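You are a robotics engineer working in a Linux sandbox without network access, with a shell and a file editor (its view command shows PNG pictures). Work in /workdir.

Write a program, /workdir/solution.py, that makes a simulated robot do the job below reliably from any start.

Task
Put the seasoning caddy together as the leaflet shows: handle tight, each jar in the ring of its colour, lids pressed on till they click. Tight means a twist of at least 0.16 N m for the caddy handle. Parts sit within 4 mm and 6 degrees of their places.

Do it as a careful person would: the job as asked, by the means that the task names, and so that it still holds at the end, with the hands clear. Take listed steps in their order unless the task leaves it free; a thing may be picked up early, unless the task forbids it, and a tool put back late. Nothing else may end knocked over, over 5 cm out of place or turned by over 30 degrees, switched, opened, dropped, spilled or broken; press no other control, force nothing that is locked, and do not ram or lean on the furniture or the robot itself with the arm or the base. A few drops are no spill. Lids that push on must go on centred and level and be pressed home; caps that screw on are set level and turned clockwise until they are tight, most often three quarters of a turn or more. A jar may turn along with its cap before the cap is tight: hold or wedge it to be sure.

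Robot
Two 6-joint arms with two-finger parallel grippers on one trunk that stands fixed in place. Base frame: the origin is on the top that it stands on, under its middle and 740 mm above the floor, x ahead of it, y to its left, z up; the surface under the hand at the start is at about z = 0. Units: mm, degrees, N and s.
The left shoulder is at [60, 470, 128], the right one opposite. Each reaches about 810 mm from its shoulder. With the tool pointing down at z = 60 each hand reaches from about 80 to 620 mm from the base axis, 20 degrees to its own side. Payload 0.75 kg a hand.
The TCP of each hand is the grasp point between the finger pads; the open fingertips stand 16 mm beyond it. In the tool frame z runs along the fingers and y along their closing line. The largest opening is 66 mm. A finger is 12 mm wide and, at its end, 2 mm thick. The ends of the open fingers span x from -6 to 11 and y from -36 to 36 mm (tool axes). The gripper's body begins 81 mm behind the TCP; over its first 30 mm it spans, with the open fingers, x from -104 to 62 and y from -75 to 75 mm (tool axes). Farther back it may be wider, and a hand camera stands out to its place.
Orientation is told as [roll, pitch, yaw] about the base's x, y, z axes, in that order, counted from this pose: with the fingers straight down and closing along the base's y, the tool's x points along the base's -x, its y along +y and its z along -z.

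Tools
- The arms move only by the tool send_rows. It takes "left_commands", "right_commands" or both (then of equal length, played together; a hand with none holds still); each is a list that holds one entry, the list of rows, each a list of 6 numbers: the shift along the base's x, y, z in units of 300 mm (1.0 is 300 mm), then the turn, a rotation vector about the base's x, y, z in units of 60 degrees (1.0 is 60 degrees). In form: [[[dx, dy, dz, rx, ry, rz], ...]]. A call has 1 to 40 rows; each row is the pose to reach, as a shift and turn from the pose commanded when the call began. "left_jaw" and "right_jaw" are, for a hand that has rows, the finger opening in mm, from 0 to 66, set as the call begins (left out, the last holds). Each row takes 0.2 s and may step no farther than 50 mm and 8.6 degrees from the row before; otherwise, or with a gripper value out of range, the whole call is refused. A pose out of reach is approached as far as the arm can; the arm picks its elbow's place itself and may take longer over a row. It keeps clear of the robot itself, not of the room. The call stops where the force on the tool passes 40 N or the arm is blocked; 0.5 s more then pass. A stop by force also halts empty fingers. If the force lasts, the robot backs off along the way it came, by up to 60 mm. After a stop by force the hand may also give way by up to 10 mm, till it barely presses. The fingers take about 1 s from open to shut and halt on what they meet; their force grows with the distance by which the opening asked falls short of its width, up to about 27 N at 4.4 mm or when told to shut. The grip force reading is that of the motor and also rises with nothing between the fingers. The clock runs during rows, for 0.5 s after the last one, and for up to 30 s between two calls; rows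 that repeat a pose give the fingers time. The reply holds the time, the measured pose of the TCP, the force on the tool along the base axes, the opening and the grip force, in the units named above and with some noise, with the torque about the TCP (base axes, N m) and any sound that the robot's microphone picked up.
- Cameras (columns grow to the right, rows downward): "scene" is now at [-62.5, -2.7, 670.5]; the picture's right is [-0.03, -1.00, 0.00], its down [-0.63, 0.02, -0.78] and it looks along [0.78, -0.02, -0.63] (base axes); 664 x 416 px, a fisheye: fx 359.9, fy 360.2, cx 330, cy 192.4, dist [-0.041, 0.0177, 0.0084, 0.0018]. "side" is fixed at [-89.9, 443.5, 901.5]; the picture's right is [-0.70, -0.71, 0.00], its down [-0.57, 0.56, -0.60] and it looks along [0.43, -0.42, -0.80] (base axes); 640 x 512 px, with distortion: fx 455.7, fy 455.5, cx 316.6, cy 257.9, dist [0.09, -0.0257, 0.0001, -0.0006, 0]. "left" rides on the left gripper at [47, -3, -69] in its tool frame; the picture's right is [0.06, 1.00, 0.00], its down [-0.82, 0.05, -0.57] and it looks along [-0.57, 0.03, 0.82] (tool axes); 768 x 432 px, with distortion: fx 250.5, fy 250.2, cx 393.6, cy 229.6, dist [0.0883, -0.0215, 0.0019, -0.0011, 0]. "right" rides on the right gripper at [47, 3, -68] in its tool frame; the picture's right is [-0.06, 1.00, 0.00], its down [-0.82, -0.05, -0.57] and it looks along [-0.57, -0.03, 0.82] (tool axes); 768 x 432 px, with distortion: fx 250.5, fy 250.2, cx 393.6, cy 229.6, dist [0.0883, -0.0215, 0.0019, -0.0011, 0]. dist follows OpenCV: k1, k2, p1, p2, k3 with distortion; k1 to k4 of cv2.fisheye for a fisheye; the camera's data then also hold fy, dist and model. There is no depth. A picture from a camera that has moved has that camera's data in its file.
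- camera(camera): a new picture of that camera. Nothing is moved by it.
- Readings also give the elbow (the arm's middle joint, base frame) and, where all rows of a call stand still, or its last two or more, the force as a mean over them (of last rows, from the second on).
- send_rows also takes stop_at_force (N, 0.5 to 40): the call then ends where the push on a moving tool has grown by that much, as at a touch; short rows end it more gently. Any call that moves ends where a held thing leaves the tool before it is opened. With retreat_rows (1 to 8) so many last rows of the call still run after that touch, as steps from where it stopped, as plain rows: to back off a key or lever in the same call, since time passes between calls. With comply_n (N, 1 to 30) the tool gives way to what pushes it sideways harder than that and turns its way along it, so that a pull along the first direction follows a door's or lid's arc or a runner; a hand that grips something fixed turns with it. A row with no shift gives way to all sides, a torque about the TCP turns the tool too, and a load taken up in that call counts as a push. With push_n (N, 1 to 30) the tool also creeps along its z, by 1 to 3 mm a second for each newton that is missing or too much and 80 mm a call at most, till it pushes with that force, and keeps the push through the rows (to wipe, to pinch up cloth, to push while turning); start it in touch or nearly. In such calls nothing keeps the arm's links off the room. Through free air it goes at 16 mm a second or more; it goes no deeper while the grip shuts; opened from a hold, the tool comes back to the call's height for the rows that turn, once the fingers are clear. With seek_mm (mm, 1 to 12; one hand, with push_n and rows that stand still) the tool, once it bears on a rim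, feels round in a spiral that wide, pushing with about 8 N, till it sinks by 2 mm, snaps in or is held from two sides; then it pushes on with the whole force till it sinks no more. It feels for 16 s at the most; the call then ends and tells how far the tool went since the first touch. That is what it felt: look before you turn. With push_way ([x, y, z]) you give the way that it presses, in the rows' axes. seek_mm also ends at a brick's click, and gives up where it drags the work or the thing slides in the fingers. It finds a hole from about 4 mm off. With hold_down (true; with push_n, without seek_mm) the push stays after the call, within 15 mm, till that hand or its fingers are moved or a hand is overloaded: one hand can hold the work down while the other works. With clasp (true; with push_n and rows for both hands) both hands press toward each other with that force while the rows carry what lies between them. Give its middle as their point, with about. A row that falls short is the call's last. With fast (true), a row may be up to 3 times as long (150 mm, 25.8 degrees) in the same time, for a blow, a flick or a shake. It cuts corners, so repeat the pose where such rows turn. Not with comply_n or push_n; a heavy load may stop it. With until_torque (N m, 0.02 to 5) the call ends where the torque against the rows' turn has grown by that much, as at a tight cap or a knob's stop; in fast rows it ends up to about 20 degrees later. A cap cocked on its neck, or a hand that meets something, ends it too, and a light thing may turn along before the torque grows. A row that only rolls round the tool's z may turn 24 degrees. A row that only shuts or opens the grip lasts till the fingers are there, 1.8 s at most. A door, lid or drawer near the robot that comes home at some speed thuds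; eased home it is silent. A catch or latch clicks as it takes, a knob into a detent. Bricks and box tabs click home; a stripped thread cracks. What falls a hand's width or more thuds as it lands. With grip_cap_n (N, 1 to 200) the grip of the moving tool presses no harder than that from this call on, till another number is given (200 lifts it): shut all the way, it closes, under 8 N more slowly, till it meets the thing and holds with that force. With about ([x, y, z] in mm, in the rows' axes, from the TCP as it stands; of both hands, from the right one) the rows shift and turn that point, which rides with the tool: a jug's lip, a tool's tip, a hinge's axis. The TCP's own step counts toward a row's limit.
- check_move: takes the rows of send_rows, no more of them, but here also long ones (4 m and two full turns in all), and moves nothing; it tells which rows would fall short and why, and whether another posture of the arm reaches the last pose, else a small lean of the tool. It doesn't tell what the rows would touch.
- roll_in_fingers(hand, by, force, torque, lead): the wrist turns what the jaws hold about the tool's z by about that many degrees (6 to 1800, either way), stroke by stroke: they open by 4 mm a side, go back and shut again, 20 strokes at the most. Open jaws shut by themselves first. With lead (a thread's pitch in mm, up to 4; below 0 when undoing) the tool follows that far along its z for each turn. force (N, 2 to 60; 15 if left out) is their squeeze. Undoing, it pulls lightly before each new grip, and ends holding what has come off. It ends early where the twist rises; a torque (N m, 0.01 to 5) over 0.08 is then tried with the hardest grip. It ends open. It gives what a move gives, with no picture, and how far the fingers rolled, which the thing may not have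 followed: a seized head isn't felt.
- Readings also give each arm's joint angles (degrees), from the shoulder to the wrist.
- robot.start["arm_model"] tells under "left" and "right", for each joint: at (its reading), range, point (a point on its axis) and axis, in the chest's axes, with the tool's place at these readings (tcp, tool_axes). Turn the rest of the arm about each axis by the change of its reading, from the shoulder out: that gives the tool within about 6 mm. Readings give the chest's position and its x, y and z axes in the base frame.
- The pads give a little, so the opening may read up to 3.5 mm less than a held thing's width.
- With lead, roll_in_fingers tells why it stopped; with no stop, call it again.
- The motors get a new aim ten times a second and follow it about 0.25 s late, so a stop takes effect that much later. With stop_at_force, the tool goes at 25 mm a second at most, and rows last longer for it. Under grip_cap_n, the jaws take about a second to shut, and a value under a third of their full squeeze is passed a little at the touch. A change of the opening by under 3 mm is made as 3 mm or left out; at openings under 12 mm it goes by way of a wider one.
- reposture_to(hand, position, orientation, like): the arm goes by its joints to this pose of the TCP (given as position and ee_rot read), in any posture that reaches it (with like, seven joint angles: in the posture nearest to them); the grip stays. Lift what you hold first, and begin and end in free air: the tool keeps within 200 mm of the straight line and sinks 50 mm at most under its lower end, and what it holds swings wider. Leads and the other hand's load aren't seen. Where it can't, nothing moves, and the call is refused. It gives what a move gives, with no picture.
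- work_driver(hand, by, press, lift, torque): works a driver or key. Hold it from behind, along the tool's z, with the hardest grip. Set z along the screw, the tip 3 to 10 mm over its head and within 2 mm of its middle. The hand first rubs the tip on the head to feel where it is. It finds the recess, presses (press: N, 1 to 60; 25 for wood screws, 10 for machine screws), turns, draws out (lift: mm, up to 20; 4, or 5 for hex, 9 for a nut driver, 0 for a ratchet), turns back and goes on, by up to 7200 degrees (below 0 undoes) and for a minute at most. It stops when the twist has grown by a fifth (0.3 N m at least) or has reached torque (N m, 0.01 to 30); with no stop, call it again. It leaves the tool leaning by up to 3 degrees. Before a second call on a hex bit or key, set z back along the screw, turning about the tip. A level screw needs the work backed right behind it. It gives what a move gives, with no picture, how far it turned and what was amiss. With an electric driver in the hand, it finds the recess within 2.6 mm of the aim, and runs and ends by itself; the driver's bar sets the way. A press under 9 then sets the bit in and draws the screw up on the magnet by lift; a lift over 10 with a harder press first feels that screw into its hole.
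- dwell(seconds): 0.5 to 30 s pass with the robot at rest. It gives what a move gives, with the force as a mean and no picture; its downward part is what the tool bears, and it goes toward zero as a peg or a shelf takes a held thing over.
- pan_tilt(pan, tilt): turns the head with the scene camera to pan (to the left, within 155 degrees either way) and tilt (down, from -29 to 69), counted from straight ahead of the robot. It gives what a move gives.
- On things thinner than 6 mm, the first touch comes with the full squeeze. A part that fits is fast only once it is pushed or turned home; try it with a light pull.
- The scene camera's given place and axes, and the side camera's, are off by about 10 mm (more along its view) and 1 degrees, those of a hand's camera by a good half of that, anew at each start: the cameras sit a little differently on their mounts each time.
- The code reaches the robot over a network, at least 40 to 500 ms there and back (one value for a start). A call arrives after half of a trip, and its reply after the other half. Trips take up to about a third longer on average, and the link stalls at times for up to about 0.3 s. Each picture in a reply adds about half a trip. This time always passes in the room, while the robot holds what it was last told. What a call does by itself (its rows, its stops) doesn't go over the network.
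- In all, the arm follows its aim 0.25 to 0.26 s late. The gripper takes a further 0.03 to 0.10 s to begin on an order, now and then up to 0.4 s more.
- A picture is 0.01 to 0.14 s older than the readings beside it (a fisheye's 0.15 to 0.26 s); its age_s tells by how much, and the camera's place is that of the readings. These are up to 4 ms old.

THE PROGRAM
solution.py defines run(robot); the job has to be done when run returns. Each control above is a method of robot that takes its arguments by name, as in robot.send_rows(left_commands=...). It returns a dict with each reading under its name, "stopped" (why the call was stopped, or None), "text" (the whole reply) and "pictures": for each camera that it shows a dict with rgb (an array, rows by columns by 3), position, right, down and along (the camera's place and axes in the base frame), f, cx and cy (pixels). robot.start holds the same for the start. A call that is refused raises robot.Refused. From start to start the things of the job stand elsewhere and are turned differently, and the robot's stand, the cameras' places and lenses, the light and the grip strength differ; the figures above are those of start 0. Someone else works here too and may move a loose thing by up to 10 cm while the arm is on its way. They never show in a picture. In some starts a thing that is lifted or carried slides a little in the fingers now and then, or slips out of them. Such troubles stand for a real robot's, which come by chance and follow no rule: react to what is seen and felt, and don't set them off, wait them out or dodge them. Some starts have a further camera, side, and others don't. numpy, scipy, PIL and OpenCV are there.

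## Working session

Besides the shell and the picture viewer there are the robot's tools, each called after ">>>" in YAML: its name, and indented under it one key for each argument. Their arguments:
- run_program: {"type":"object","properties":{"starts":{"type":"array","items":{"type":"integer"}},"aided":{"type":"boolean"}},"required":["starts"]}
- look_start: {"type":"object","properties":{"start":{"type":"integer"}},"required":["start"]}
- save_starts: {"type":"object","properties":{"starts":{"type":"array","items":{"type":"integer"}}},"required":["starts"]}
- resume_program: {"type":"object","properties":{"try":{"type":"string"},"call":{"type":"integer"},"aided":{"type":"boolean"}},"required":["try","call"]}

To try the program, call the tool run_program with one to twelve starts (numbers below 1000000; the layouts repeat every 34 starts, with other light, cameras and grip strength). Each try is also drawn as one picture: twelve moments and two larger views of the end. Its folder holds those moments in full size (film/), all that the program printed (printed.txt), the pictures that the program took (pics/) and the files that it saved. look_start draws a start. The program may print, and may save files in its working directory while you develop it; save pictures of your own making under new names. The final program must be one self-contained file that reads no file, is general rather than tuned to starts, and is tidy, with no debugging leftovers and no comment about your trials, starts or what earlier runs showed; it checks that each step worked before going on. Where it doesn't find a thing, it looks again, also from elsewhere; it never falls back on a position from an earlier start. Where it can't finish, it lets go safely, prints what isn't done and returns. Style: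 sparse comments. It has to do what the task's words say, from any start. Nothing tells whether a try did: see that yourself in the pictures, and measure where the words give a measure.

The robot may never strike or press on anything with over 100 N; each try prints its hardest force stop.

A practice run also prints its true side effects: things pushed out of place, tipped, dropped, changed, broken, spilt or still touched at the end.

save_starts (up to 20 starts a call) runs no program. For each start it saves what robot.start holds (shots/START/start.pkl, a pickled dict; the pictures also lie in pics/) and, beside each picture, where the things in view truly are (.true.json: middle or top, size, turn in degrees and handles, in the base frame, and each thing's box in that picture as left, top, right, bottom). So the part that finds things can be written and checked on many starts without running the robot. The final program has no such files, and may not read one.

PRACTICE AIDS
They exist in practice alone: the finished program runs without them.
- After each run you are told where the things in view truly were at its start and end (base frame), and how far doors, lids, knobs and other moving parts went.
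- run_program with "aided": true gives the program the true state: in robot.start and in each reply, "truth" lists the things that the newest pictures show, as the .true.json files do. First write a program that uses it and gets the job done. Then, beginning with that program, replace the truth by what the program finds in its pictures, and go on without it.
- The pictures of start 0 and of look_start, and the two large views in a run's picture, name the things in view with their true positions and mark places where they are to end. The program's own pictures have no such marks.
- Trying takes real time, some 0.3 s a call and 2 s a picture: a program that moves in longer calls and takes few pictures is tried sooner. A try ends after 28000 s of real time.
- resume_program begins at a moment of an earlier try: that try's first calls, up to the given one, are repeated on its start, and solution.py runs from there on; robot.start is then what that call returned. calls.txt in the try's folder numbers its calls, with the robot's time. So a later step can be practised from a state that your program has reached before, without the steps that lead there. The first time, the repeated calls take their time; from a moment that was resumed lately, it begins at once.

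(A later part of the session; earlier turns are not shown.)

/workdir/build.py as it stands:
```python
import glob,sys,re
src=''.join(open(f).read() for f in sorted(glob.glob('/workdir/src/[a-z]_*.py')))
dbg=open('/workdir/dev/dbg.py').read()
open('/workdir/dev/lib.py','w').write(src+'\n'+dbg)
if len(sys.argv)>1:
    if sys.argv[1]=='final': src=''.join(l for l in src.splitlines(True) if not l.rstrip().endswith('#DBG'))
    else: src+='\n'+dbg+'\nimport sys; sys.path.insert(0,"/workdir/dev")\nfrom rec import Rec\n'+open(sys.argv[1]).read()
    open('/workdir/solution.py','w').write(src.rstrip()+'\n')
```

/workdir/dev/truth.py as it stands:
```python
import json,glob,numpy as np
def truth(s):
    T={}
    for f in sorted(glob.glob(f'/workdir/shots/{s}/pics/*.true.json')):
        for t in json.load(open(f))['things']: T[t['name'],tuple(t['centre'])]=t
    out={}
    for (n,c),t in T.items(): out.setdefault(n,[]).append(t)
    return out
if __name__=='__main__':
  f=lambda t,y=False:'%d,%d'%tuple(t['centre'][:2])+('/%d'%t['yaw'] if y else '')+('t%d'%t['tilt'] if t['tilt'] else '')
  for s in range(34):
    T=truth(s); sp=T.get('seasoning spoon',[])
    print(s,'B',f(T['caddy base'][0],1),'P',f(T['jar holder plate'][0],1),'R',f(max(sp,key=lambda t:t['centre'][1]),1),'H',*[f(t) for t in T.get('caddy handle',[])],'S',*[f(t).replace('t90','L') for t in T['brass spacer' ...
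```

```bash
cd /workdir && cat src/i_scout.py
```

```text
class Scout(Cell):
    """Calibrates the arms, finds the things and keeps track of them."""

    LOOSE = [JAR] * 4 + [LID] * 4 + [SPACER] * 4 + [HANDLE]

    def glance(self, pan, tilt):
        """Rough places of the plate, the base and the leaflet, from the head."""
        self.robot.pan_tilt(pan=pan, tilt=tilt)
        self.robot.dwell(seconds=0.5)
        head = View(self.robot.camera(camera="scene")["pictures"]["scene"])
        yaws = range(-45, 45, 6)
        score, plate = find_board(PLATE, [flat(0, 0, z, a) for a in yaws for z in (26, 46)], [head], patch((160, 480), (-480, 480), 80))
        spots = patch((160, 480), (-480, 480), 10)
        spots = spots[norm(spots[:, :2] - plate[:2, 3]) > 170]
        red = np.nan_to_num(head.tint(spots[:, None] + grid(80, 20) + BOARD_TOP * UP)[..., 0])
        spot = spots[np.minimum(red, np.percentile(red, 95)).mean(1).argmax()]
        base = find_board(BASE, [flat(0, 0, plate[2, 3] - 36, a) for a in yaws], [head], [spot])[1]
        leaflet = find_board(LEAFLET, [flat(0, 0, 0, a) @ LEAFLET_LEAN for a in (-4, 0, 4)], [head], patch((460, 540), (-320, 320), 80))[1]
        dbg('glance', score, plate[:3, 3], base[:3, 3], (leaflet @ inverse(LEAFLET_LEAN))[:3, 3])  #DBG
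        if score < 0.35:
            raise Retry("the plate is not to be seen")
        self.plate = Thing(PLATE, flat(*plate[:2, 3], MAT_TOP + 26, yaw_of(plate)))
        self.base = Thing(BASE, flat(*base[:2, 3], 0, yaw_of(base)))
        self.things = self.all_of(TRUNK, ARM_FOOT) + [self.plate, self.base]
        self.set_leaflet(shifted(leaflet, [-20, 0, 0]))

    def set_leaflet(self, M):
        self.things = [thing for thing in self.things if thing.kind not in (LEAFLET, WALLS)]
        self.things += [Thing(LEAFLET, M), Thing(WALLS, flat(*(M @ inverse(LEAFLET_LEAN))[:2, 3]))]

    def sight(self, view, thing, wide=False):
        """Enters a view of the plate or the base into the calibration."""
        M = self.rig.place_of(thing.mark)
        points = carry(M, 80 * np.c_[np.r_[CORNERS, SIDES], np.zeros(8)])
        view.unmask()
        self.rig.forget(view, thing.mark)
        local = carry(inverse(view.pose), points)
        if view.sees(view.pixels(local)).sum() < 3 or local[:, 2].min() < 50 or norm(local).mean() > 420:
            return False
        if wide:
            turns = [M @ flat(0, 0, z, a) for a in range(-12, 13, 4) for z in (-12, 0, 12)]
            M = search(thing.kind.shape, turns, [view], grid(66, 3), 2.5)[1]
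        fit = Fit(thing.kind.shape, M, [view], [20, 20, 20, 5, 5, 5], (9, 7, 5, 3, 2, 1.5) if wide else (4, 3, 2, 1.5))
        if wide: dbg('sight', view.arm.side, thing.name, fit.share, fit.count)  #DBG
        if fit.share > (0.65 if thing is self.plate else 0.5):
            self.rig.add(view, thing.mark, fit)
            return True
        return False

    def refit(self, views):
        for _ in range(2):
            for view, thing in itertools.product(views, (self.plate, self.base)):
                self.sight(view, thing)
            self.rig.solve()
        for thing in (self.plate, self.base):
            thing.pose = self.rig.place_of(thing.mark)
        dbg('refit', np.sort(self.rig.strain)[::-1].round(), self.arms[0].errors, self.arms[1].errors)  #DBG

    def calibrate(self):
        """Each hand looks at the plate and at the base with its wrist turned in many ways."""
        self.rig, views = Rig(self.arms), []
        for thing in (self.plate, self.base):
            thing.mark = self.rig.mark(thing.pose)
        for arm in sorted(self.arms, key=lambda arm: norm(arm.shoulder - self.plate.pose[:3, 3])):
            good = 0
            for thing, count in zip(sorted((self.plate, self.base), key=lambda thing: norm(arm.shoulder - thing.pose[:3, 3])), (5, 2)):
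                middle = self.rig.place_of(thing.mark)[:3, 3]
                T = np.concatenate([self.vantages(arm, middle, distance, (-30, -10, 10, 28)) for distance in (250, 300)])
                for goal in spread_out(arm, T, count):
                    self.travel(arm, goal, 66)
                    views.append(self.shoot(arm))
                    if self.sight(views[-1], thing, wide=True):
                        self.rig.solve()
                        good += 1
            if good < 3:
                raise Retry("too few good views to calibrate the " + arm.side + " hand")
        self.refit(views)
        if np.median(self.rig.strain) > 30:
            raise Retry("the views of the plate and the base don't agree")
        return views

    def survey(self, nudge=0.0):
        """Pictures of the whole table."""
        views = []
        for arm in sorted(self.arms, key=lambda arm: arm.parked):
            for row, out in enumerate((40, 250, 460)):
                for x in (170, 330, 490)[::(-1) ** row]:
                    target = np.array([x, self.base.pose[1, 3] + np.sign(arm.shoulder[1]) * (out + nudge), 0])
                    views += self.look(target, 270, (nudge, nudge), [arm])
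        return views

    def take_stock(self):
        """Finds everything that the job needs."""
        for arm in self.arms[::-1]:
            self.park(arm)
        for pan, tilt in ((0, 58), (12, 50), (-12, 50)):
            try:
                self.glance(pan, tilt)
                views = self.calibrate()
                break
            except Retry as why:
                dbg('RETRY', why)  #DBG
                for arm in self.arms:
                    arm.errors = np.zeros(18)
                    self.park(arm)
        else:
            raise GiveUp("the plate and the base were not found")
        self.floor = 135.0
        views += self.survey()
        self.refit(views)
        self.find_fixtures(views)
        self.read_plate(views)
        self.floor = 85.0
        self.find_missing(views)

    def find_fixtures(self, views):
        turns = [flat(0, 0, 0, a) for a in range(-12, 13, 4)]
        mat = find_board(MAT, turns, views, grid(80, 80) + self.plate.pose[:3, 3] * [1, 1, 0])[1]
        spots = [spot for spot in patch((360, 520), (-560, 480), 80) if norm(spot - mat[:3, 3]) > 280]
        score, rack = find_board(RACK, turns, views, spots)
        if score < 0.3:
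            raise GiveUp("the spoons' rack was not found")
        leaflet = self.all_of(LEAFLET)[0].pose
        self.set_leaflet(find_board(LEAFLET, [leaflet], views, [np.array([20, 0, 0])])[1])
        self.things += [Thing(MAT, mat), Thing(RACK, rack)]
        for hole in RACK_HOLES:
            turns = [rack @ flat(*hole, MAT_TOP, a) for a in range(0, 360, 20)]
            best = watchers(views, carry(turns[0], [0, 0, 96]), self.things, 5)
            if best:
                score, M = examine(SPOON, np.array(turns), best, 6)
                dbg('spoon', score, M[:3, 3], yaw_of(M), lean_of(M))  #DBG
                self.things += [Thing(SPOON, M)] * int(score > 0.2)

    def read_plate(self, views):
        """Turns the plate's frame so that the orange ring has its place in the leaflet, and notes the rings' colours."""
        best = watchers(views, self.plate.pose[:3, 3], [], 6)
        tints = [mean_tint(best, carry(self.plate.pose, circle(30.5, 0, *ring)[:, :3])) for ring in RINGS]
        colours = [COLOURS[i] for i in match_colours(np.array(tints), RING_TINTS)]
        quarters = colours.index("orange") - 1
        self.plate.pose = self.plate.pose @ flat(0, 0, 0, 90 * quarters)
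        self.rings = dict(zip(np.roll(colours, -quarters), RINGS))
        self.base.pose = self.base.pose @ flat(0, 0, 0, -90 * round((yaw_of(self.base.pose) + 90) / 90))
        dbg('plate', yaw_of(self.plate.pose), 'base', yaw_of(self.base.pose), list(map(str, self.rings)))  #DBG

    def missing(self):
        kinds = list(self.LOOSE)
        for thing in self.all_of(*kinds):
            kinds.remove(thing.kind)
        return kinds

    def find_missing(self, views, xs=(90, 620), ys=(-760, 760)):
        """Enters the loose things that these views show and that aren't known yet."""
        found = hunt(self.missing(), views, xs, ys, self.things)
        jars = [thing for thing in found if thing.kind is JAR]
        free = [i for i, colour in enumerate(COLOURS) if colour not in [jar.colour for jar in self.all_of(JAR)]]
        for jar, i in zip(jars, match_colours(np.array([jar.tint for jar in jars]).reshape(-1, 2), FILL_TINTS[free])):
            jar.colour = COLOURS[free[i]]
        for thing in found: dbg('found', thing.name, getattr(thing, 'colour', ''), thing.score, thing.middle, lean_of(thing.pose))  #DBG
        self.things += found

    def look_about(self, middle):
        return [view for aside in ((-90, 0), (50, 90), (50, -90)) for view in self.look(middle * [1, 1, 0], 280, aside)]

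    def find_again(self, thing):
        """Looks for a thing that isn't where it was thought to be, first near that place."""
        x, y, _ = middle = thing.middle
        self.things.remove(thing)
        self.find_missing(self.look_about(middle), (x - 150, x + 150), (y - 150, y + 150))

    def find_all(self, kind):
        for nudge in (50, -50):
            if kind in self.missing():
                self.find_missing(self.survey(nudge))

    def move_caddy(self, M):
        """Notes a new pose of the base; what is built on it goes along."""
        change = M @ inverse(self.base.pose)
        for thing in self.things:
            if thing.done or thing is self.base:
                thing.pose = change @ thing.pose

    def find_large(self, thing):
        """Looks anew for the plate or the base. On the base, the plate stands for both."""
        shown = self.plate if self.plate.done else thing
        views = self.look_about(shown.pose[:3, 3])
        turns = [shown.pose @ flat(0, 0, 0, a) for a in range(-42, 45, 6)]
        score, M = find_board(shown.kind, turns, views, grid(80, 80))
        dbg('find_large', shown.name, score, apart(M, shown.pose))  #DBG
        if score < 0.3:
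            raise Retry("the " + shown.name + " is not to be seen")
        if shown is self.base or shown.done:
            self.move_caddy(M @ inverse(shown.pose) @ self.base.pose)
        else:
            shown.pose = M


def spread_out(arm, T, count):
    """Some of these poses that differ most at the wrist, in the order of its roll."""
    if not len(T):
        return T
    q = arm.joints(T)[:, 3:] * [1, 1, 0.25]
    picks = [np.argmax(norm(q - q.mean(0)))]
    while len(picks) < min(count, len(T)):
        picks.append(np.argmax(norm(q[:, None] - q[picks]).min(1)))
    return T[sorted(picks, key=lambda i: -q[i, 2] * np.sign(arm.q[5]))]
```

```bash
cd /workdir && cat src/j_hands.py src/k_job.py dev/dbg.py dev/x3.py dev/rec.py dev/vis.py
```

```text
# ---------------------------------------------------------------- taking and putting

class Grip:
    """How a kind of thing is held: a point of it lies between the pads at some depth of the fingers."""

    def __init__(self, point, depth, width, opening, pitch, frames=None, foot=((0, 0, 0),)):
        self.point, self.width, self.opening, self.foot = np.array(point, float), width, opening, foot
        self.pad = np.array([3.0, 0, depth])
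        pitches = np.arange(-pitch, pitch + 1, 5 if pitch > 40 else 7.5)
        holds = pose(tool_turn(0, pitches), self.point) @ flat(*-self.pad)
        self.holds = holds if frames is None else np.concatenate([frame @ holds for frame in frames])
        self.turns = pose(spin(2, np.arange(0, 360, 15) if frames is None else np.zeros(1)))


GRIPS = {
    SPACER: Grip((0, 0, 15), 12, 16, 36, 55),
    HANDLE: Grip((0, 0, 80), 8, 28, 48, 55),
    JAR: Grip((0, 0, 52), 8, 52, 66, 30),
    LID: Grip((0, 0, 19.5), 11.5, 17.6, 40, 30),
    SPOON: Grip((0, 0, 85), 8, 9, 30, 30, [flat(0, 0, 0, a) for a in (90, -90)]),
    PLATE: Grip((0, 0, -4), 10, 30, 52, 30, [flat(*42 * side, 0, bearing(side) + a) for side in SIDES for a in (0, 180)], np.c_[PINS, np.zeros(4)]),
}
GRIPS[SPACER].turns = np.concatenate([GRIPS[SPACER].turns, pose(spin(1, 180), 26 * UP) @ GRIPS[SPACER].turns])
SCREWING_HOLD = pose(DOWNWARD, 84 * UP)
GRIPS[HANDLE].holds = np.concatenate([[SCREWING_HOLD], GRIPS[HANDLE].holds])
HOVER = 50.0


class Seat:
    """A place for a thing on another, or on the table. The thing enters it from some height on."""

    def __init__(self, on, local, entry=0.0, colour=None, finish=None, final=True):
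        self.on, self.local, self.entry, self.colour, self.finish, self.final = on, local, entry, colour, finish, final
        self.thing = None

    @property
    def pose(self):
        return self.on.pose @ self.local if self.on else self.local


def squared_up(kind, M):
    """The pose of a round thing that leans, turned on its axis so that its y is level."""
    if kind in (PLATE, SPOON) or not 3 < lean_of(M) < 177:
        return M
    return pose(spin(2, bearing(M[:3, 2])) @ spin(1, lean_of(M)), M[:3, 3])


class Hands(Scout):
    """Plans holds, takes things and puts them on their seats."""

    def costs(self, arm, kind, M, without, holds=None, rise=HOVER):
        """What each hold costs at each turn of a thing at this pose; infinite where it can't be had."""
        grip = GRIPS[kind]
        T = M @ grip.turns @ (grip.holds if holds is None else holds)[:, None]
        shape, T = T.shape[:2], T.reshape(-1, 4, 4)
        slack = np.minimum(arm.slack(T), arm.slack(shifted(T, rise * UP)) + 6)
        tilt, heel = 180 - lean_of(T), np.degrees(np.arcsin(np.abs(T[:, 2, 1]).clip(0, 1)))
        cost, fit = np.full(len(T), np.inf), (slack > 1) & (tilt < 60) & (heel < 30)
        if fit.any():
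            T, balls = T[fit], hand_balls(grip.opening)
            room = [self.room(arm, shifted(T, z * UP), balls, without) for z in (0, 6, 22, rise)]
            own = np.min([clearance(arm, shifted(T, z * UP), balls, [Thing(kind, M)]) for z in (3, 15, 30)], 0) if kind is not PLATE else 9
            free = np.minimum(np.min(room[1:], 0), own + 4)
            cost[fit] = np.where((room[0] > -0.5) & (free > 2), 0.25 * np.maximum(8 - free, 0) ** 2, np.inf)
        cost += 0.02 * np.maximum(18 - slack, 0) ** 2 + (tilt / 20) ** 2 + (heel / 8) ** 2
        return cost.reshape(shape)

    def take_costs(self, thing):
        M = squared_up(thing.kind, thing.pose)
        return np.array([self.costs(arm, thing.kind, M, [thing]).min(1) for arm in self.arms])

    def put_costs(self, kind, seat, without=()):
        costs = np.array([self.costs(arm, kind, seat.pose, without, rise=max(seat.entry + 25, 40)).min(1) for arm in self.arms])
        if kind is HANDLE and seat.final:
            costs[:, 1:] = np.inf
        return costs

    def spare_seats(self, thing, near, count=5):
        """Free places where a thing can be set down for a while, the handiest to these points first."""
        if thing.kind is PLATE:
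            return [Seat(None, pose(thing.pose[:3, :3] @ spin(2, a), thing.pose[:3, 3]), final=False) for a in (90, 180, 270)] + [
                Seat(self.base, flat(0, 0, PLATE_TOP, a), 18, final=False) for a in (90, 180, 270)]
        if thing.kind is SPOON:
            seats = [Seat(self.plate, flat(*hole, -24, bearing(hole) + a), 24, final=False) for hole in SPOON_HOLES for a in (0, 180)]
            return [seat for seat in seats if all(norm(seat.pose[:3, 3] - spoon.pose[:3, 3]) > 20 for spoon in self.all_of(SPOON) if spoon is not thing)]
        spots, r = patch((110, 500), (-420, 420), 15), thing.kind.high[0]
        others = [other for other in self.things if other is not thing]
        raised = gaps(self.all_of(MAT, RACK), spots[:, None] + circle(r + 8, 5, gap=10)[:, :3]) < 0
        spots[:, 2] = MAT_TOP * raised.all(1)
        free = np.min([gaps(others, spots + z * UP, 90.0) + np.where(z < 40, 0, 10) for z in (60,)], 0)
        low = np.min(gaps(others, spots[:, None] + np.vstack([circle(r + 14, 7, gap=8), circle(r / 2, 7)])[:, :3]), 1)
        cost = sum(np.maximum(norm(spots[:, :2] - point[:2]) - 400, 0) ** 2 for point in near) / 100 + np.maximum(70 - free, 0) * 4
        cost += 0.05 * norm(spots - self.base.pose[:3, 3])
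        cost[(raised.any(1) != raised.all(1)) | (low < 6)] = np.inf
        seats = []
        while len(seats) < count and np.isfinite(cost.min()):
            seats.append(Seat(None, flat(*spots[cost.argmin()]), final=False))
            cost[norm(spots - spots[cost.argmin()]) < 50] = np.inf
        return seats

    def plan(self, thing, seat):
        """The arm and hold to take a thing with, and where to put it: on its seat, or down for a better hold."""
        takes, puts = self.take_costs(thing), self.put_costs(thing.kind, seat, [thing])
        best = ((takes + puts).min(), takes + puts, seat)
        if best[0] > 13 + takes.min() + puts.min() - 1 and np.isfinite(takes.min() + puts.min()):
            near = [self.arms[costs.min(1).argmin()].shoulder for costs in (takes, puts)]
            for spare in self.spare_seats(thing, near):
                between = self.put_costs(thing.kind, spare, [thing])
                cost = 12 + (takes + between).min() + (between + puts).min()
                if cost < best[0]:
                    best = (cost, takes + between, spare)
        if not np.isfinite(best[0]):
            raise Retry("no hold on the " + thing.name + " gets it to its place")
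        side, hold = np.unravel_index(best[1].argmin(), takes.shape)
        dbg('plan', thing.name, thing.middle, lean_of(thing.pose), self.arms[side].side, 'hold', hold, 'cost', best[0], takes.min(), puts.min(), 'to', best[2].pose[:3, 3], best[2].final)  #DBG
        return self.arms[side], GRIPS[thing.kind].holds[hold], best[2]

    def best_turn(self, arm, kind, M, hold, without, rise=HOVER):
        turns = GRIPS[kind].turns
        cost = self.costs(arm, kind, M, without, hold[None], rise)[0] + np.abs(arm.joints(M @ turns @ hold)[:, 5] - arm.q[5]) / 120
        if not np.isfinite(cost.min()):
            raise Retry("no free hold on the " + kind.name)
        return turns[cost.argmin()]

    def spot(self, thing, view):
        """Corrects the pose of a thing from a close view; tells whether it is there."""
        for other in self.all_of(JAR, LID, HANDLE, SPOON):
            if other is not thing and (thing.kind is PLATE or norm(other.middle - view.pose[:3, 3]) < norm(thing.middle - view.pose[:3, 3]) - 30):
                view.hide_thing(other.kind, other.pose)
        score, M = examine(thing.kind, [thing.pose], [view], 10)
        dbg('  spot', thing.name, score, apart(M, thing.pose))  #DBG
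        if score > 0.25:
            thing.pose = M
        return score > 0.25

    def take(self, arm, thing, hold):
        kind, grip = thing.kind, GRIPS[thing.kind]
        thing.pose = squared_up(kind, thing.pose)
        thing.pose = thing.pose @ self.best_turn(arm, kind, thing.pose, hold, [thing])
        self.doubted = thing
        self.travel(arm, shifted(thing.pose @ hold, HOVER * UP), grip.opening)
        if not self.spot(thing, self.shoot(arm)):
            raise Retry("the " + thing.name + " is not where it was")
        T = thing.pose @ hold
        arm.follow(straight(arm.tool, shifted(T, 14 * UP), 15)[[*range(1), -1, -1]])
        miss = arm.arrive(shifted(T, 3 * UP), [grip.pad], 1.0, 3)
        if miss[2] > -2:
            arm.sink(3 + miss[2])
        arm.set_jaw(0)
        dbg('  closed', arm.width, twist(inverse(T) @ arm.tool))  #DBG
        if abs(arm.width + 1.5 - grip.width) > 4.5:
            raise Retry("the fingers missed the " + thing.name)
        stray = twist(flat(*-grip.pad) @ inverse(arm.tool) @ thing.pose @ hold @ flat(*grip.pad)) * [1, 0, 1, 0, 1, 0]
        arm.load, arm.grip = thing, flat(*grip.pad) @ untwist(stray) @ flat(*-grip.pad) @ inverse(hold)
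        arm.rise(HOVER)

    def check_load(self, arm, view):
        """Measures how the load sits in the fingers."""
        kind, grip, tool = arm.load.kind, GRIPS[arm.load.kind], arm.tool
        if arm.width + 1.5 < grip.width - 4.5:
            raise Retry("the " + kind.name + " is no longer held")
        frame, M = tool @ flat(*grip.pad), tool @ arm.grip
        tips = frame @ pose(spin(1, np.arange(-15, 16, 3))) @ inverse(frame) @ M
        slid = search(kind.shape, tips, [view], grid(12, 1.5)[:, [0, 2, 1]] @ tool[:3, :3].T, 1.2)[1]
        tries = [Fit(kind.shape, start, [view], [spread, 0.7, spread, 1, 2 * spread, 3], (4, 3, 2, 1.5), frame) for start, spread in ((M, 1), (slid, 2))]
        scores = [likeness(kind, fit.pose, [view]) for fit in tries]
        found = tries[int(scores[1] > scores[0] + 0.06)].pose
        dbg('  load', arm.width, np.array(scores), *[twist(inverse(frame) @ fit.pose @ inverse(M) @ frame) for fit in tries])  #DBG
        arm.grip = inverse(tool) @ found
        view.hide_thing(kind, found)

    def check_caddy(self, view):
        """Corrects the pose of the caddy from a close view."""
        shown = self.plate if self.plate.done else self.base
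        for other in self.all_of(SPACER, HANDLE, JAR, LID, SPOON):
            if other is not view.arm.load and norm(other.middle - shown.pose[:3, 3]) < 170 and (other.kind is not SPACER or shown is self.base):
                view.hide_thing(other.kind, other.pose)
        M = search(shown.kind.shape, [shown.pose @ flat(0, 0, 0, a) for a in (-3, 0, 3)], [view], grid(8, 1), 1.2)[1]
        fit = Fit(shown.kind.shape, M, [view], [3, 3, 0.7, 0.15, 0.15, 2], (4, 3, 2, 1.5), prior=shown.pose)
        dbg('  caddy', fit.share, fit.count, apart(fit.pose, shown.pose))  #DBG
        if fit.count < 60 or view.arm.load is self.plate:
            return
        if fit.share < 0.35:
            self.doubted = self.base
            raise Retry("the caddy is not where it was")
        level = flat(*fit.pose[:3, 3], yaw_of(fit.pose))
        self.move_caddy(level @ inverse(shown.pose) @ self.base.pose)

    def put(self, arm, seat):
        thing, grip = arm.load, GRIPS[arm.load.kind]
        turned = self.best_turn(arm, thing.kind, seat.pose, inverse(arm.grip), [thing], seat.entry + 25)
        for attempt in range(3):
            self.travel(arm, shifted(seat.pose @ turned @ inverse(arm.grip), (seat.entry + 22) * UP))
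            view = self.shoot(arm)
            self.check_load(arm, view)
            if seat.on:
                self.check_caddy(view)
            T = shifted(seat.pose @ turned @ inverse(arm.grip), (seat.entry + 4) * UP)
            arm.arrive(T, carry(arm.grip @ inverse(turned), grip.foot), 0.7 if seat.on else 2.5)
            if self.lower(arm, seat):
                break
            arm.rise(seat.entry + 15 - self.height_over(arm, seat))
        else:
            raise Retry("the " + thing.name + " doesn't go into its place")
        self.let_go(arm, seat, turned)

    @staticmethod
    def height_over(arm, seat):
        return (arm.tool @ arm.grip @ flat(*arm.load.kind.middle * (arm.load.kind is SPACER)))[2, 3] - seat.pose[2, 3] - 13 * (arm.load.kind is SPACER)

    def lower(self, arm, seat):
        """Lowers the load step by step till it bears; tells whether it has got home."""
        sought = False
        for _ in range(9):
            before = self.height_over(arm, seat)
            step = min(before + 2, 11)
            arm.sink(step)
            now = self.height_over(arm, seat)
            dbg('    sink', step, before, now, arm.force, (arm.tool @ arm.grip - seat.pose)[:2, 3])  #DBG
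            if now < 1.5 or step < 11 and now < 4:
                return True
            if before - now < 0.5 * step:
                if sought or not seat.on:
                    return now < 4
                sought = True
                reply = arm.send(arm.aim[None], seek_mm=4, push_n=8, push_way=[0, 0, -1])
                dbg('    seek', self.height_over(arm, seat), reply['text'].replace('\n', ' ')[-300:])  #DBG
        return False

    def let_go(self, arm, seat, turned):
        thing, grip = arm.load, GRIPS[arm.load.kind]
        if seat.finish:
            seat.finish(arm, seat)
        arm.set_jaw(grip.opening)
        arm.load, thing.pose = None, seat.pose @ turned
        arm.rise(HOVER)
        self.doubted = thing
        if not self.spot(thing, self.shoot(arm)):
            raise Retry("the " + thing.name + " didn't stay where it was put")
        if seat.final:
            seat.thing, thing.done = thing, True
            thing.pose = seat.pose if thing.kind is not PLATE else flat(*thing.pose[:3, 3], yaw_of(thing.pose))


# ---------------------------------------------------------------- the job

class Job(Hands):
    def __init__(self, robot):
        super().__init__(robot)
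        self.doubted = None

    def fill(self, kind, seats):
        """Brings a thing of this kind to each seat, the hardest seat first."""
        faults = 0
        while any(not seat.thing for seat in seats):
            try:
                self.find_all(kind)
                thing, seat = self.next_pair(kind, [seat for seat in seats if not seat.thing])
                arm, hold, stop = self.plan(thing, seat)
                self.take(arm, thing, hold)
                self.put(arm, stop)
                dbg('PUT', thing.name, stop.final, arm.clock)  #DBG
            except Retry as why:
                dbg('RETRY', why)  #DBG
                faults += 1
                if faults > 3:
                    raise GiveUp(str(why))
                self.recover()

    def next_pair(self, kind, seats):
        things = [thing for thing in self.all_of(kind) if not thing.done]
        takes = [self.take_costs(thing) for thing in things]
        pairs = []
        for seat in seats:
            puts = self.put_costs(kind, seat, things)
            options = [(min((take + puts).min(), 14 + take.min() + puts.min(), 999), i) for i, take in enumerate(takes)
                       if not seat.colour or things[i].colour == seat.colour]
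            if options:
                cost, i = min(options)
                pairs.append((cost if cost < 999 else -1, things[i], seat))
        if not pairs:
            raise Retry("a " + kind.name + " is missing")
        return max(pairs, key=lambda pair: pair[0])[1:]

    def recover(self):
        for arm in self.arms:
            if arm.load:
                raise GiveUp("holding")
            if not arm.parked:
                arm.set_jaw(max(arm.width, 30) + 10)
                arm.rise(40)
        thing, self.doubted = self.doubted, None
        if thing in (self.plate, self.base):
            self.find_large(thing)
        elif thing:
            self.find_again(thing)

    def tighten(self, arm, seat):
        reply = self.robot.roll_in_fingers(hand=arm.side, by=1440, force=20, torque=0.25, lead=1.0)
        arm.note(reply)
        arm.anchor()
        dbg('  roll', reply['text'].replace('\n', ' '))  #DBG

    def press(self, arm, seat):
        for _ in range(6):
            reply = arm.sink(4)
            dbg('    press', self.height_over(arm, seat), arm.force, 'click' in reply['text'], reply['text'].replace('\n', ' ')[-120:])  #DBG
            if "click" in reply["text"]:
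                break

    def build(self):
        self.take_stock()
        self.fill(SPACER, [Seat(self.base, flat(*pin, BOARD_TOP), 36) for pin in PINS])
        self.fill(PLATE, [Seat(self.base, flat(0, 0, PLATE_TOP), 18)])
        self.fill(HANDLE, [Seat(self.base, flat(0, 0, PLATE_TOP + 2), 8, finish=self.tighten)])
        self.fill(JAR, [Seat(self.plate, flat(*ring, BOARD_TOP - PLATE_TOP), 34, colour) for colour, ring in self.rings.items()])
        self.fill(LID, [Seat(jar, flat(0, 0, 63), 3, finish=self.press) for jar in self.all_of(JAR)])
        self.fill(SPOON, [Seat(self.plate, flat(*hole, -24, bearing(hole)), 24) for hole in SPOON_HOLES])


def run(robot):
    job = Job(robot)
    try:
        job.build()
    except (GiveUp, Retry) as why:
        print("Not finished:", why)
    for arm in job.arms:
        job.park(arm)
DBG={'out':None,'robot':None}
def dbg(*a):
    def f(x):
        if isinstance(x,(np.ndarray,)): return '['+' '.join(f'{v:.2f}'.rstrip('0').rstrip('.') if abs(v)<2 else f'{v:.1f}' for v in x.ravel().astype(float))+']'
        if isinstance(x,(float,np.floating)): return f'{x:.2f}'
        return str(x)
    if DBG['out']: print(getattr(DBG['robot'],'n',''),*map(f,a),file=DBG['out'],flush=True)
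_run=run
def run(robot):
    import traceback
    robot=Rec(robot); DBG.update(out=open('out.txt','w'),robot=robot)
    try: _run(robot)
    except Exception:
        dbg(traceback.format_exc()); print(traceback.format_exc()[-300:])
    import resource; dbg('mem',resource.getrusage(0).ru_maxrss//1024,'cpu',resource.getrusage(0).ru_utime)
import pickle, numpy as np, os, cv2
class Rec:
    def __init__(s,robot):
        s.r=robot; s.Refused=robot.Refused; s.start=robot.start; s.n=0
        s.f=open('log.pkl','wb'); s.put('start',{},robot.start)
    def put(s,name,k,r):
        d=dict(r); d['pictures']={}
        for c,p in r.get('pictures',{}).items():
            q={a:b for a,b in p.items() if a!='rgb'}
            q['jpg']=cv2.imencode('.jpg',p['rgb'][...,::-1],[cv2.IMWRITE_JPEG_QUALITY,98,cv2.IMWRITE_JPEG_SAMPLING_FACTOR,cv2.IMWRITE_JPEG_SAMPLING_FACTOR_444])[1]
            d['pictures'][c]=q
        pickle.dump((s.n,name,k,d),s.f); s.f.flush()
    def __getattr__(s,name):
        def call(**k):
            s.n+=1
            r=getattr(s.r,name)(**k); s.put(name,k,r); return r
        return call
def load(path,pics=True):
    out=[]
    with open(path if path.endswith('.pkl') else path+'/log.pkl','rb') as f:
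        while True:
            try: e=pickle.load(f)
            except EOFError: break
            if pics:
                for p in e[3]['pictures'].values(): p['rgb']=cv2.imdecode(p.pop('jpg'),1)[...,::-1].copy()
            out.append(e)
    return out
import sys; sys.path.insert(0,'/workdir/dev')
from lib import *
import lib
from rec import load
np.set_printoptions(precision=2,suppress=True,linewidth=170)
class Fake:
    def __init__(s,start): s.start=start
def views(run):
    L=load(run); rb=Fake(L[0][3]); A={h:Arm(rb,h) for h in('left','right')}; out=[]
    for n,name,k,r in L:
        if 'left_width' in r:
            for a in A.values(): a.width=r[a.side+'_width']
        if name=='camera':
            c=k['camera']; out.append((n,View(r['pictures'][c],A.get(c))))
    T={}
    for t in L[0][3].get('truth',[]): T.setdefault(t['name'],[]).append(t)
    return A,out,T
def draw(view,items,size=None,zoom=3,gamma=.8):
    """items: (shape,M); crop about the first"""
    im=(255*(view.picture['rgb'][...,::-1]/255.)**gamma).astype(np.uint8); U=[]
    for shape,M in items:
        T=inverse(view.pose)@M; P,_=shape.edges(inverse(T)[:3,3]); U.append(view.pixels(carry(T,P)))
    if size:
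        c=(U[0].min(0)+U[0].max(0))/2; o=c-size/2
    else: o=np.zeros(2)
    W=(int(size*zoom),)*2 if size else (int(im.shape[1]*zoom),int(im.shape[0]*zoom))
    im=cv2.warpAffine(im,np.array([[zoom,0,-o[0]*zoom],[0,zoom,-o[1]*zoom]]),W,flags=cv2.INTER_CUBIC)
    for u in U:
        for p,s in zip(u,view.sees(u)): cv2.circle(im,tuple(((p-o)*zoom*16).astype(int).tolist()),16,(255,255,0) if s else (0,0,255),-1,cv2.LINE_AA,4)
    return im
def sheet(ims,cols,path='/workdir/view/a.png'):
    ims=list(ims); h=max(i.shape[0] for i in ims); w=max(i.shape[1] for i in ims)
    ims=[cv2.copyMakeBorder(i,0,h-i.shape[0],0,w-i.shape[1],0) for i in ims]
    while len(ims)%cols: ims.append(0*ims[0])
    cv2.imwrite(path,np.vstack([np.hstack(ims[i:i+cols]) for i in range(0,len(ims),cols)]))
def label(im,s):
    cv2.putText(im,str(s),(3,12),0,.42,(0,0,0),3); cv2.putText(im,str(s),(3,12),0,.42,(0,255,255),1); return im
def ortho(V,z=0,res=1.5,x=(0,760),y=(-800,760),ticks=True):
    xs=np.arange(x[1],x[0],-res); ys=np.arange(y[1],y[0],-res); X,Y=np.meshgrid(xs,ys,indexing='ij'); P=np.stack([X,Y,0*X+z],-1)
    out=np.zeros(P.shape,np.uint8); best=np.zeros(X.shape)
    for v in V:
        Pc=carry(inverse(v.pose),P); uv=v.pixels(Pc); e=v.pose[:3,3]-P; d=norm(e)
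        w=v.sees(uv)*(Pc[...,2]>20)*(e[...,2]/d)**4/d
        im=sample(v.picture['rgb'],uv); m=w>best; out[m]=im[m]; best=np.maximum(best,w)
    out=out[...,::-1].copy()
    if ticks:
        for a in range(0,x[1],100):
            for b in range(-800,y[1],100):
                c=(int((y[1]-b)/res),int((x[1]-a)/res)); cv2.drawMarker(out,c,(0,255,255),0,5)
                if a==100: cv2.putText(out,str(b),c,0,.35,(0,255,255))
                if b==700: cv2.putText(out,str(a),c,0,.35,(0,255,255))
    return out
```

```bash
cd /workdir && python3 build.py dev/x3.py && python3 -c "import ast;ast.parse(open('solution.py').read())" && python3 dev/truth.py | head -50
```

```text
0 B 329,-18/-103 P 352,246/-93 R 420,-210/-90 H 554,398t85 S 136,352 497,208L 501,424L 450,368 J 340,-192 327,-273 340,-356 504,-393 L 149,-112
1 B 313,-115/-94 P 367,122/14 R 420,-310/-90 H 149,317t85 S 181,233L 449,300 217,38 514,283 J 164,-43 340,-374 340,-456 202,-618 L 315,-294
2 B 259,-134/-92 P 325,110/-90 R 420,-310/-90 H 511,241t85 S 229,233 161,20 212,-22L 159,315 J 500,-430 358,-368 340,-456 264,-633 L 177,-285t5
3 B 299,25/-85 P 279,268/110 R 420,-160/-90 H 459,322t78 S 230,410 495,301 371,456 508,380 J 297,-131 320,-215 283,-313 373,-324 L 192,-136t27
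4 B 293,32/-92 P 317,279/-93 R 423,-152/-82 H 462,491t85 S 175,429L 201,335 310,481L 492,370 J 449,-73t16 360,-220 366,-308 432,-435t19 L 344,-132
5 B 300,-130/-90 P 325,110/-90 R 420,-310/-90 H 492,149t85 S 167,232 440,229 515,274 331,305 J 446,-231t14 288,-382 340,-456 268,-603 L 251,-463
6 B 290,-122/-90 P 325,110/-90 R 420,-310/-90 H 517,316t85 S 171,280 503,193 396,255 400,326 J 281,-277 293,-379 340,-456 171,-580 L 185,-280t18
7 B 301,22/-89 P 325,250/-90 R 433,-170/-90 H 475,119t86 S 153,376 462,205 372,463 175,231L J 241,-249 353,-234 368,-314 518,-295 L 270,-138
8 B 287,76/-94 P 301,320/-94 R 420,-110/-90 H 378,501t78 S 189,428 493,376 463,260 200,529L J 477,-233 340,-174 340,-256 296,-419 L 451,14
9 B 319,-35/-90 P 325,210/-90 R 437,-214/-87 H 118,188t85 S 181,339 505,310 456,416 235,409 J 351,-187 360,-282 365,-364 491,-498t14 L 136,-169
10 B 287,-122/-88 P 298,121/-68 R 410,-307/-89 H 494,16t86 S 185,266 232,330L 499,213 290,286 J 454,-194 331,-372 331,-454 415,-596t14 L 349,-276
11 B 270,-37/-89 P 368,226/172 R 420,-210/-90 H 517,216t85 S 138,354 233,254 213,198 496,375 J 457,-101 340,-274 340,-356 503,-406 L 499,-325
12 B 298,-43/-89 P 337,202/-89 R 420,-210/-90 H 499,390t85 S 183,380 151,189 499,281 201,186 J 518,-318 340,-274 367,-354 329,-527 L 241,-378
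13 B 324,-57/-96 P 299,195/-82 R 420,-260/-90 H 297,399t86 S 164,329 226,376 429,137 447,88L J 141,-186 340,-324 340,-406 489,-387 L 209,-399
14 B 300,-30/-90 P 308,205/-95 R 420,-210/-90 H 332,435t85 S 136,339 478,318 174,440 462,118 J 361,-197 340,-274 292,-358 517,-344 L 246,-170
15 B 293,-81/-92 P 325,160/-90 R 433,-269/-93 H 493,64t86 S 192,283 203,240 248,359 196,349 J 518,-391 366,-325 344,-410 316,-541t24 L 480,-490
16 B 263,-126/-95 P 297,122/-80 R 420,-310/-90 H 533,150t85 S 136,260 340,272 207,334L 481,307 J 445,-234t16 340,-374 340,-456 217,-298 L 512,-441
17 B 293,-140/-90 P 315,114/-89 R 420,-310/-90 H 454,207t94 S 138,242 505,107 399,272 185,321 J 221,-446 340,-374 340,-456 512,-549 L 453,-246t24
18 B 300,-30/-90 P 325,210/-90 R 420,-210/-90 H 219,418t78 S 176,328L 477,362 513,288 296,408 J 363,-173 331,-269 326,-365 207,-511 L 447,-118
19 B 285,-40/-91 P 325,210/-90 R 420,-210/-90 H 348,389t77 S 232,379 512,257 470,226 285,88 J 268,-207 353,-276 340,-356 249,-449 L 145,-134
20 B 287,-27/-85 P 325,210/-90 R 408,-217/-90 H 95,211t85 S 181,311L 478,226 185,119L 498,343 J 459,-215t15 296,-278 329,-363 516,-442 L 211,-234
21 B 316,-132/-91 P 295,114/-93 R 421,-317/-91 H 267,301t94 S 183,260 161,328 480,297 149,35L J 341,-297 339,-379 291,-456 475,-418 L 222,-525
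22 B 300,-80/-90 P 335,147/-87 R 420,-260/-90 H 493,248t86 S 179,257L 269,334 334,355 214,202 J 445,-190t21 340,-324 340,-406 209,-449 L 159,-187
23 B 263,-3/-87 P 322,231/-89 R 415,-209/-92 H 494,379t85 S 225,352 442,136 518,269 135,354 J 327,-528 321,-267 329,-352 503,-418 L 466,41
24 B 254,-116/-88 P 326,141/-94 R 433,-310/-90 H 401,266t86 S 189,262L 148,27 285,267 511,271 J 347,-288 353,-375 354,-457 410,-608 L 325,-548
25 B 278,-22/-89 P 321,203/-89 R 420,-210/-90 H 498,432t85 S 185,325 442,218 247,344 454,331 J 174,-232t13 319,-282 340,-356 390,-499t14 L 262,-174
26 B 286,-126/-89 P 365,99/-93 R 408,-315/-91 H 373,360t86 S 169,250 149,294 503,132 448,305 J 221,-421 327,-378 347,-460 292,-298 L 192,-282
27 B 304,-16/-81 P 300,250/7 R 420,-210/-90 H 454,347t78 S 167,387L 484,167 453,84 436,254 J 340,-192 340,-274 340,-356 371,-470 L 215,-196
28 B 261,14/-91 P 325,260/-90 R 420,-160/-90 H 297,415t86 S 170,383 483,225 472,289 348,463 J 340,-142 340,-224 340,-306 432,-453 L 229,-133
29 B 311,-28/-88 P 325,210/-90 R 420,-210/-90 H 522,374t85 S 177,312L 169,82 472,266L 205,225 J 340,-192 294,-267 340,-356 473,-231t15 L 132,-101
30 B 285,-18/89 P 333,211/-90 R 411,-222/-90 H 463,258t94 S 180,336 321,421L 198,395 441,421 J 498,-441 331,-286 358,-363 516,-341 L 241,-181
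31 B 310,-221/178 P 309,6/-91 R 420,-410/-90 H 447,140t94 S 198,182 183,-157 286,206L 386,223 J 485,-576 340,-474 307,-558 151,-663 L 142,-347
32 B 290,-115/-90 P 284,121/161 R 420,-310/-90 H 301,302t94 S 230,260 136,-16 464,6 474,274L J 235,-272 340,-374 340,-456 280,-540 L 146,-218
33 B 264,-31/-94 P 313,221/-88 R 420,-210/-90 H 478,343t85 S 156,356 211,418L 262,396 487,264 J 231,-444 340,-274 355,-356 262,-215 L 450,-119
```

>>> run_program:
  starts: [2,5]

```text
start 2: the program ran to its end; ended at 517 s after 237 calls; force stops 0; side effects: none; picture: runs/010_start2/film.png
truly, at the start (base frame, mm): caddy base middle [259.0, -134.0, 31.0], turned -92.0 degrees; brass spacer middle [229.0, 233.0, 23.0], turned 41.0 degrees; brass spacer middle [161.0, 20.0, 13.0], turned 18.0 degrees; brass spacer middle [212.0, -22.0, 8.0], turned -1.0 degrees; brass spacer middle [159.0, 315.0, 13.0], turned -58.0 degrees; jar holder plate middle [325.0, 110.0, 23.0], turned -90.0 degrees; chilli flake jar middle [500.0, -430.0, 33.0], turned 58.0 degrees; seasoning spoon middle [420.0, -310.0, 65.0], turned -90.0 degrees; sugar jar middle [358.0, -368.0, 43.0], turned 30.0 degrees; seasoning spoon middle [420.0, -380.0, 65.0], turned -90.0 degrees; peanut jar middle [340.0, -456.0, 43.0], turned -90.0 degrees; seasoning spoon middle [420.0, -450.0, 65.0], turned -90.0 degrees; green chilli jar middle [264.0, -633.0, 33.0], turned 106.0 degrees; seasoning spoon middle [420.0, -520.0, 65.0], turned -90.0 degrees; caddy handle middle [511.0, 241.0, 12.0], turned 45.0 degrees; jar lid middle [177.0, -285.0, 15.0], turned -121.0 degrees
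truly, at the end (base frame, mm): caddy base middle [259.0, -134.0, 31.0], turned -92.0 degrees; brass spacer middle [176.0, -212.0, 31.0], turned 40.0 degrees; brass spacer middle [337.0, -216.0, 31.0], turned -15.0 degrees; brass spacer middle [212.0, -22.0, 8.0], turned -1.0 degrees; brass spacer middle [341.0, -57.0, 31.0], turned -60.0 degrees; jar holder plate middle [325.0, 110.0, 23.0], turned -90.0 degrees; chilli flake jar middle [500.0, -430.0, 33.0], turned 58.0 degrees; seasoning spoon middle [420.0, -310.0, 65.0], turned -90.0 degrees; sugar jar middle [358.0, -368.0, 43.0], turned 30.0 degrees; seasoning spoon middle [420.0, -380.0, 65.0], turned -90.0 degrees; peanut jar middle [340.0, -456.0, 43.0], turned -90.0 degrees; seasoning spoon middle [420.0, -450.0, 65.0], turned -90.0 degrees; green chilli jar middle [264.0, -633.0, 33.0], turned 106.0 degrees; seasoning spoon middle [420.0, -520.0, 65.0], turned -90.0 degrees; caddy handle middle [511.0, 241.0, 12.0], turned 45.0 degrees; jar lid middle [177.0, -285.0, 15.0], turned -121.0 degrees
Not finished: no hold on the spacer gets it to its place

start 5: the program ran to its end; ended at 544 s after 247 calls; force stops 0; side effects: none; picture: runs/010_start5/film.png
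truly, at the start (base frame, mm): caddy base middle [300.0, -130.0, 31.0], turned -90.0 degrees; brass spacer middle [167.0, 232.0, 13.0], turned -54.0 degrees; brass spacer middle [440.0, 229.0, 23.0], turned -114.0 degrees; brass spacer middle [515.0, 274.0, 13.0], turned -156.0 degrees; brass spacer middle [331.0, 305.0, 13.0], turned 80.0 degrees; jar holder plate middle [325.0, 110.0, 23.0], turned -90.0 degrees; chilli flake jar middle [446.0, -231.0, 38.0], turned -152.0 degrees; seasoning spoon middle [420.0, -310.0, 65.0], turned -90.0 degrees; sugar jar middle [288.0, -382.0, 43.0], turned 77.0 degrees; seasoning spoon middle [420.0, -380.0, 65.0], turned -90.0 degrees; peanut jar middle [340.0, -456.0, 43.0], turned -90.0 degrees; seasoning spoon middle [420.0, -450.0, 65.0], turned -90.0 degrees; green chilli jar middle [268.0, -603.0, 33.0], turned 141.0 degrees; seasoning spoon middle [420.0, -520.0, 65.0], turned -90.0 degrees; caddy handle middle [492.0, 149.0, 12.0], turned 141.0 degrees; jar lid middle [251.0, -463.0, 23.0], turned 5.0 degrees
truly, at the end (base frame, mm): caddy base middle [302.0, -128.0, 31.0], turned -88.0 degrees; brass spacer middle [385.0, -206.0, 31.0], turned -129.0 degrees; brass spacer middle [219.0, -52.0, 31.0], turned -151.0 degrees; brass spacer middle [225.0, -211.0, 31.0], turned 113.0 degrees; brass spacer middle [378.0, -45.0, 31.0], turned 56.0 degrees; jar holder plate middle [302.0, -128.0, 37.0], turned -89.0 degrees; chilli flake jar middle [446.0, -231.0, 38.0], turned -152.0 degrees; seasoning spoon middle [420.0, -310.0, 65.0], turned -90.0 degrees; sugar jar middle [288.0, -382.0, 43.0], turned 77.0 degrees; seasoning spoon middle [420.0, -380.0, 65.0], turned -90.0 degrees; peanut jar middle [340.0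, -456.0, 43.0], turned -90.0 degrees; seasoning spoon middle [420.0, -450.0, 65.0], turned -90.0 degrees; green chilli jar middle [268.0, -603.0, 33.0], turned 141.0 degrees; seasoning spoon middle [420.0, -520.0, 65.0], turned -90.0 degrees; caddy handle middle [107.0, 4.0, 12.0], turned 112.0 degrees; jar lid middle [251.0, -463.0, 23.0], turned 5.0 degrees
Not finished: no hold on the handle gets it to its place
```

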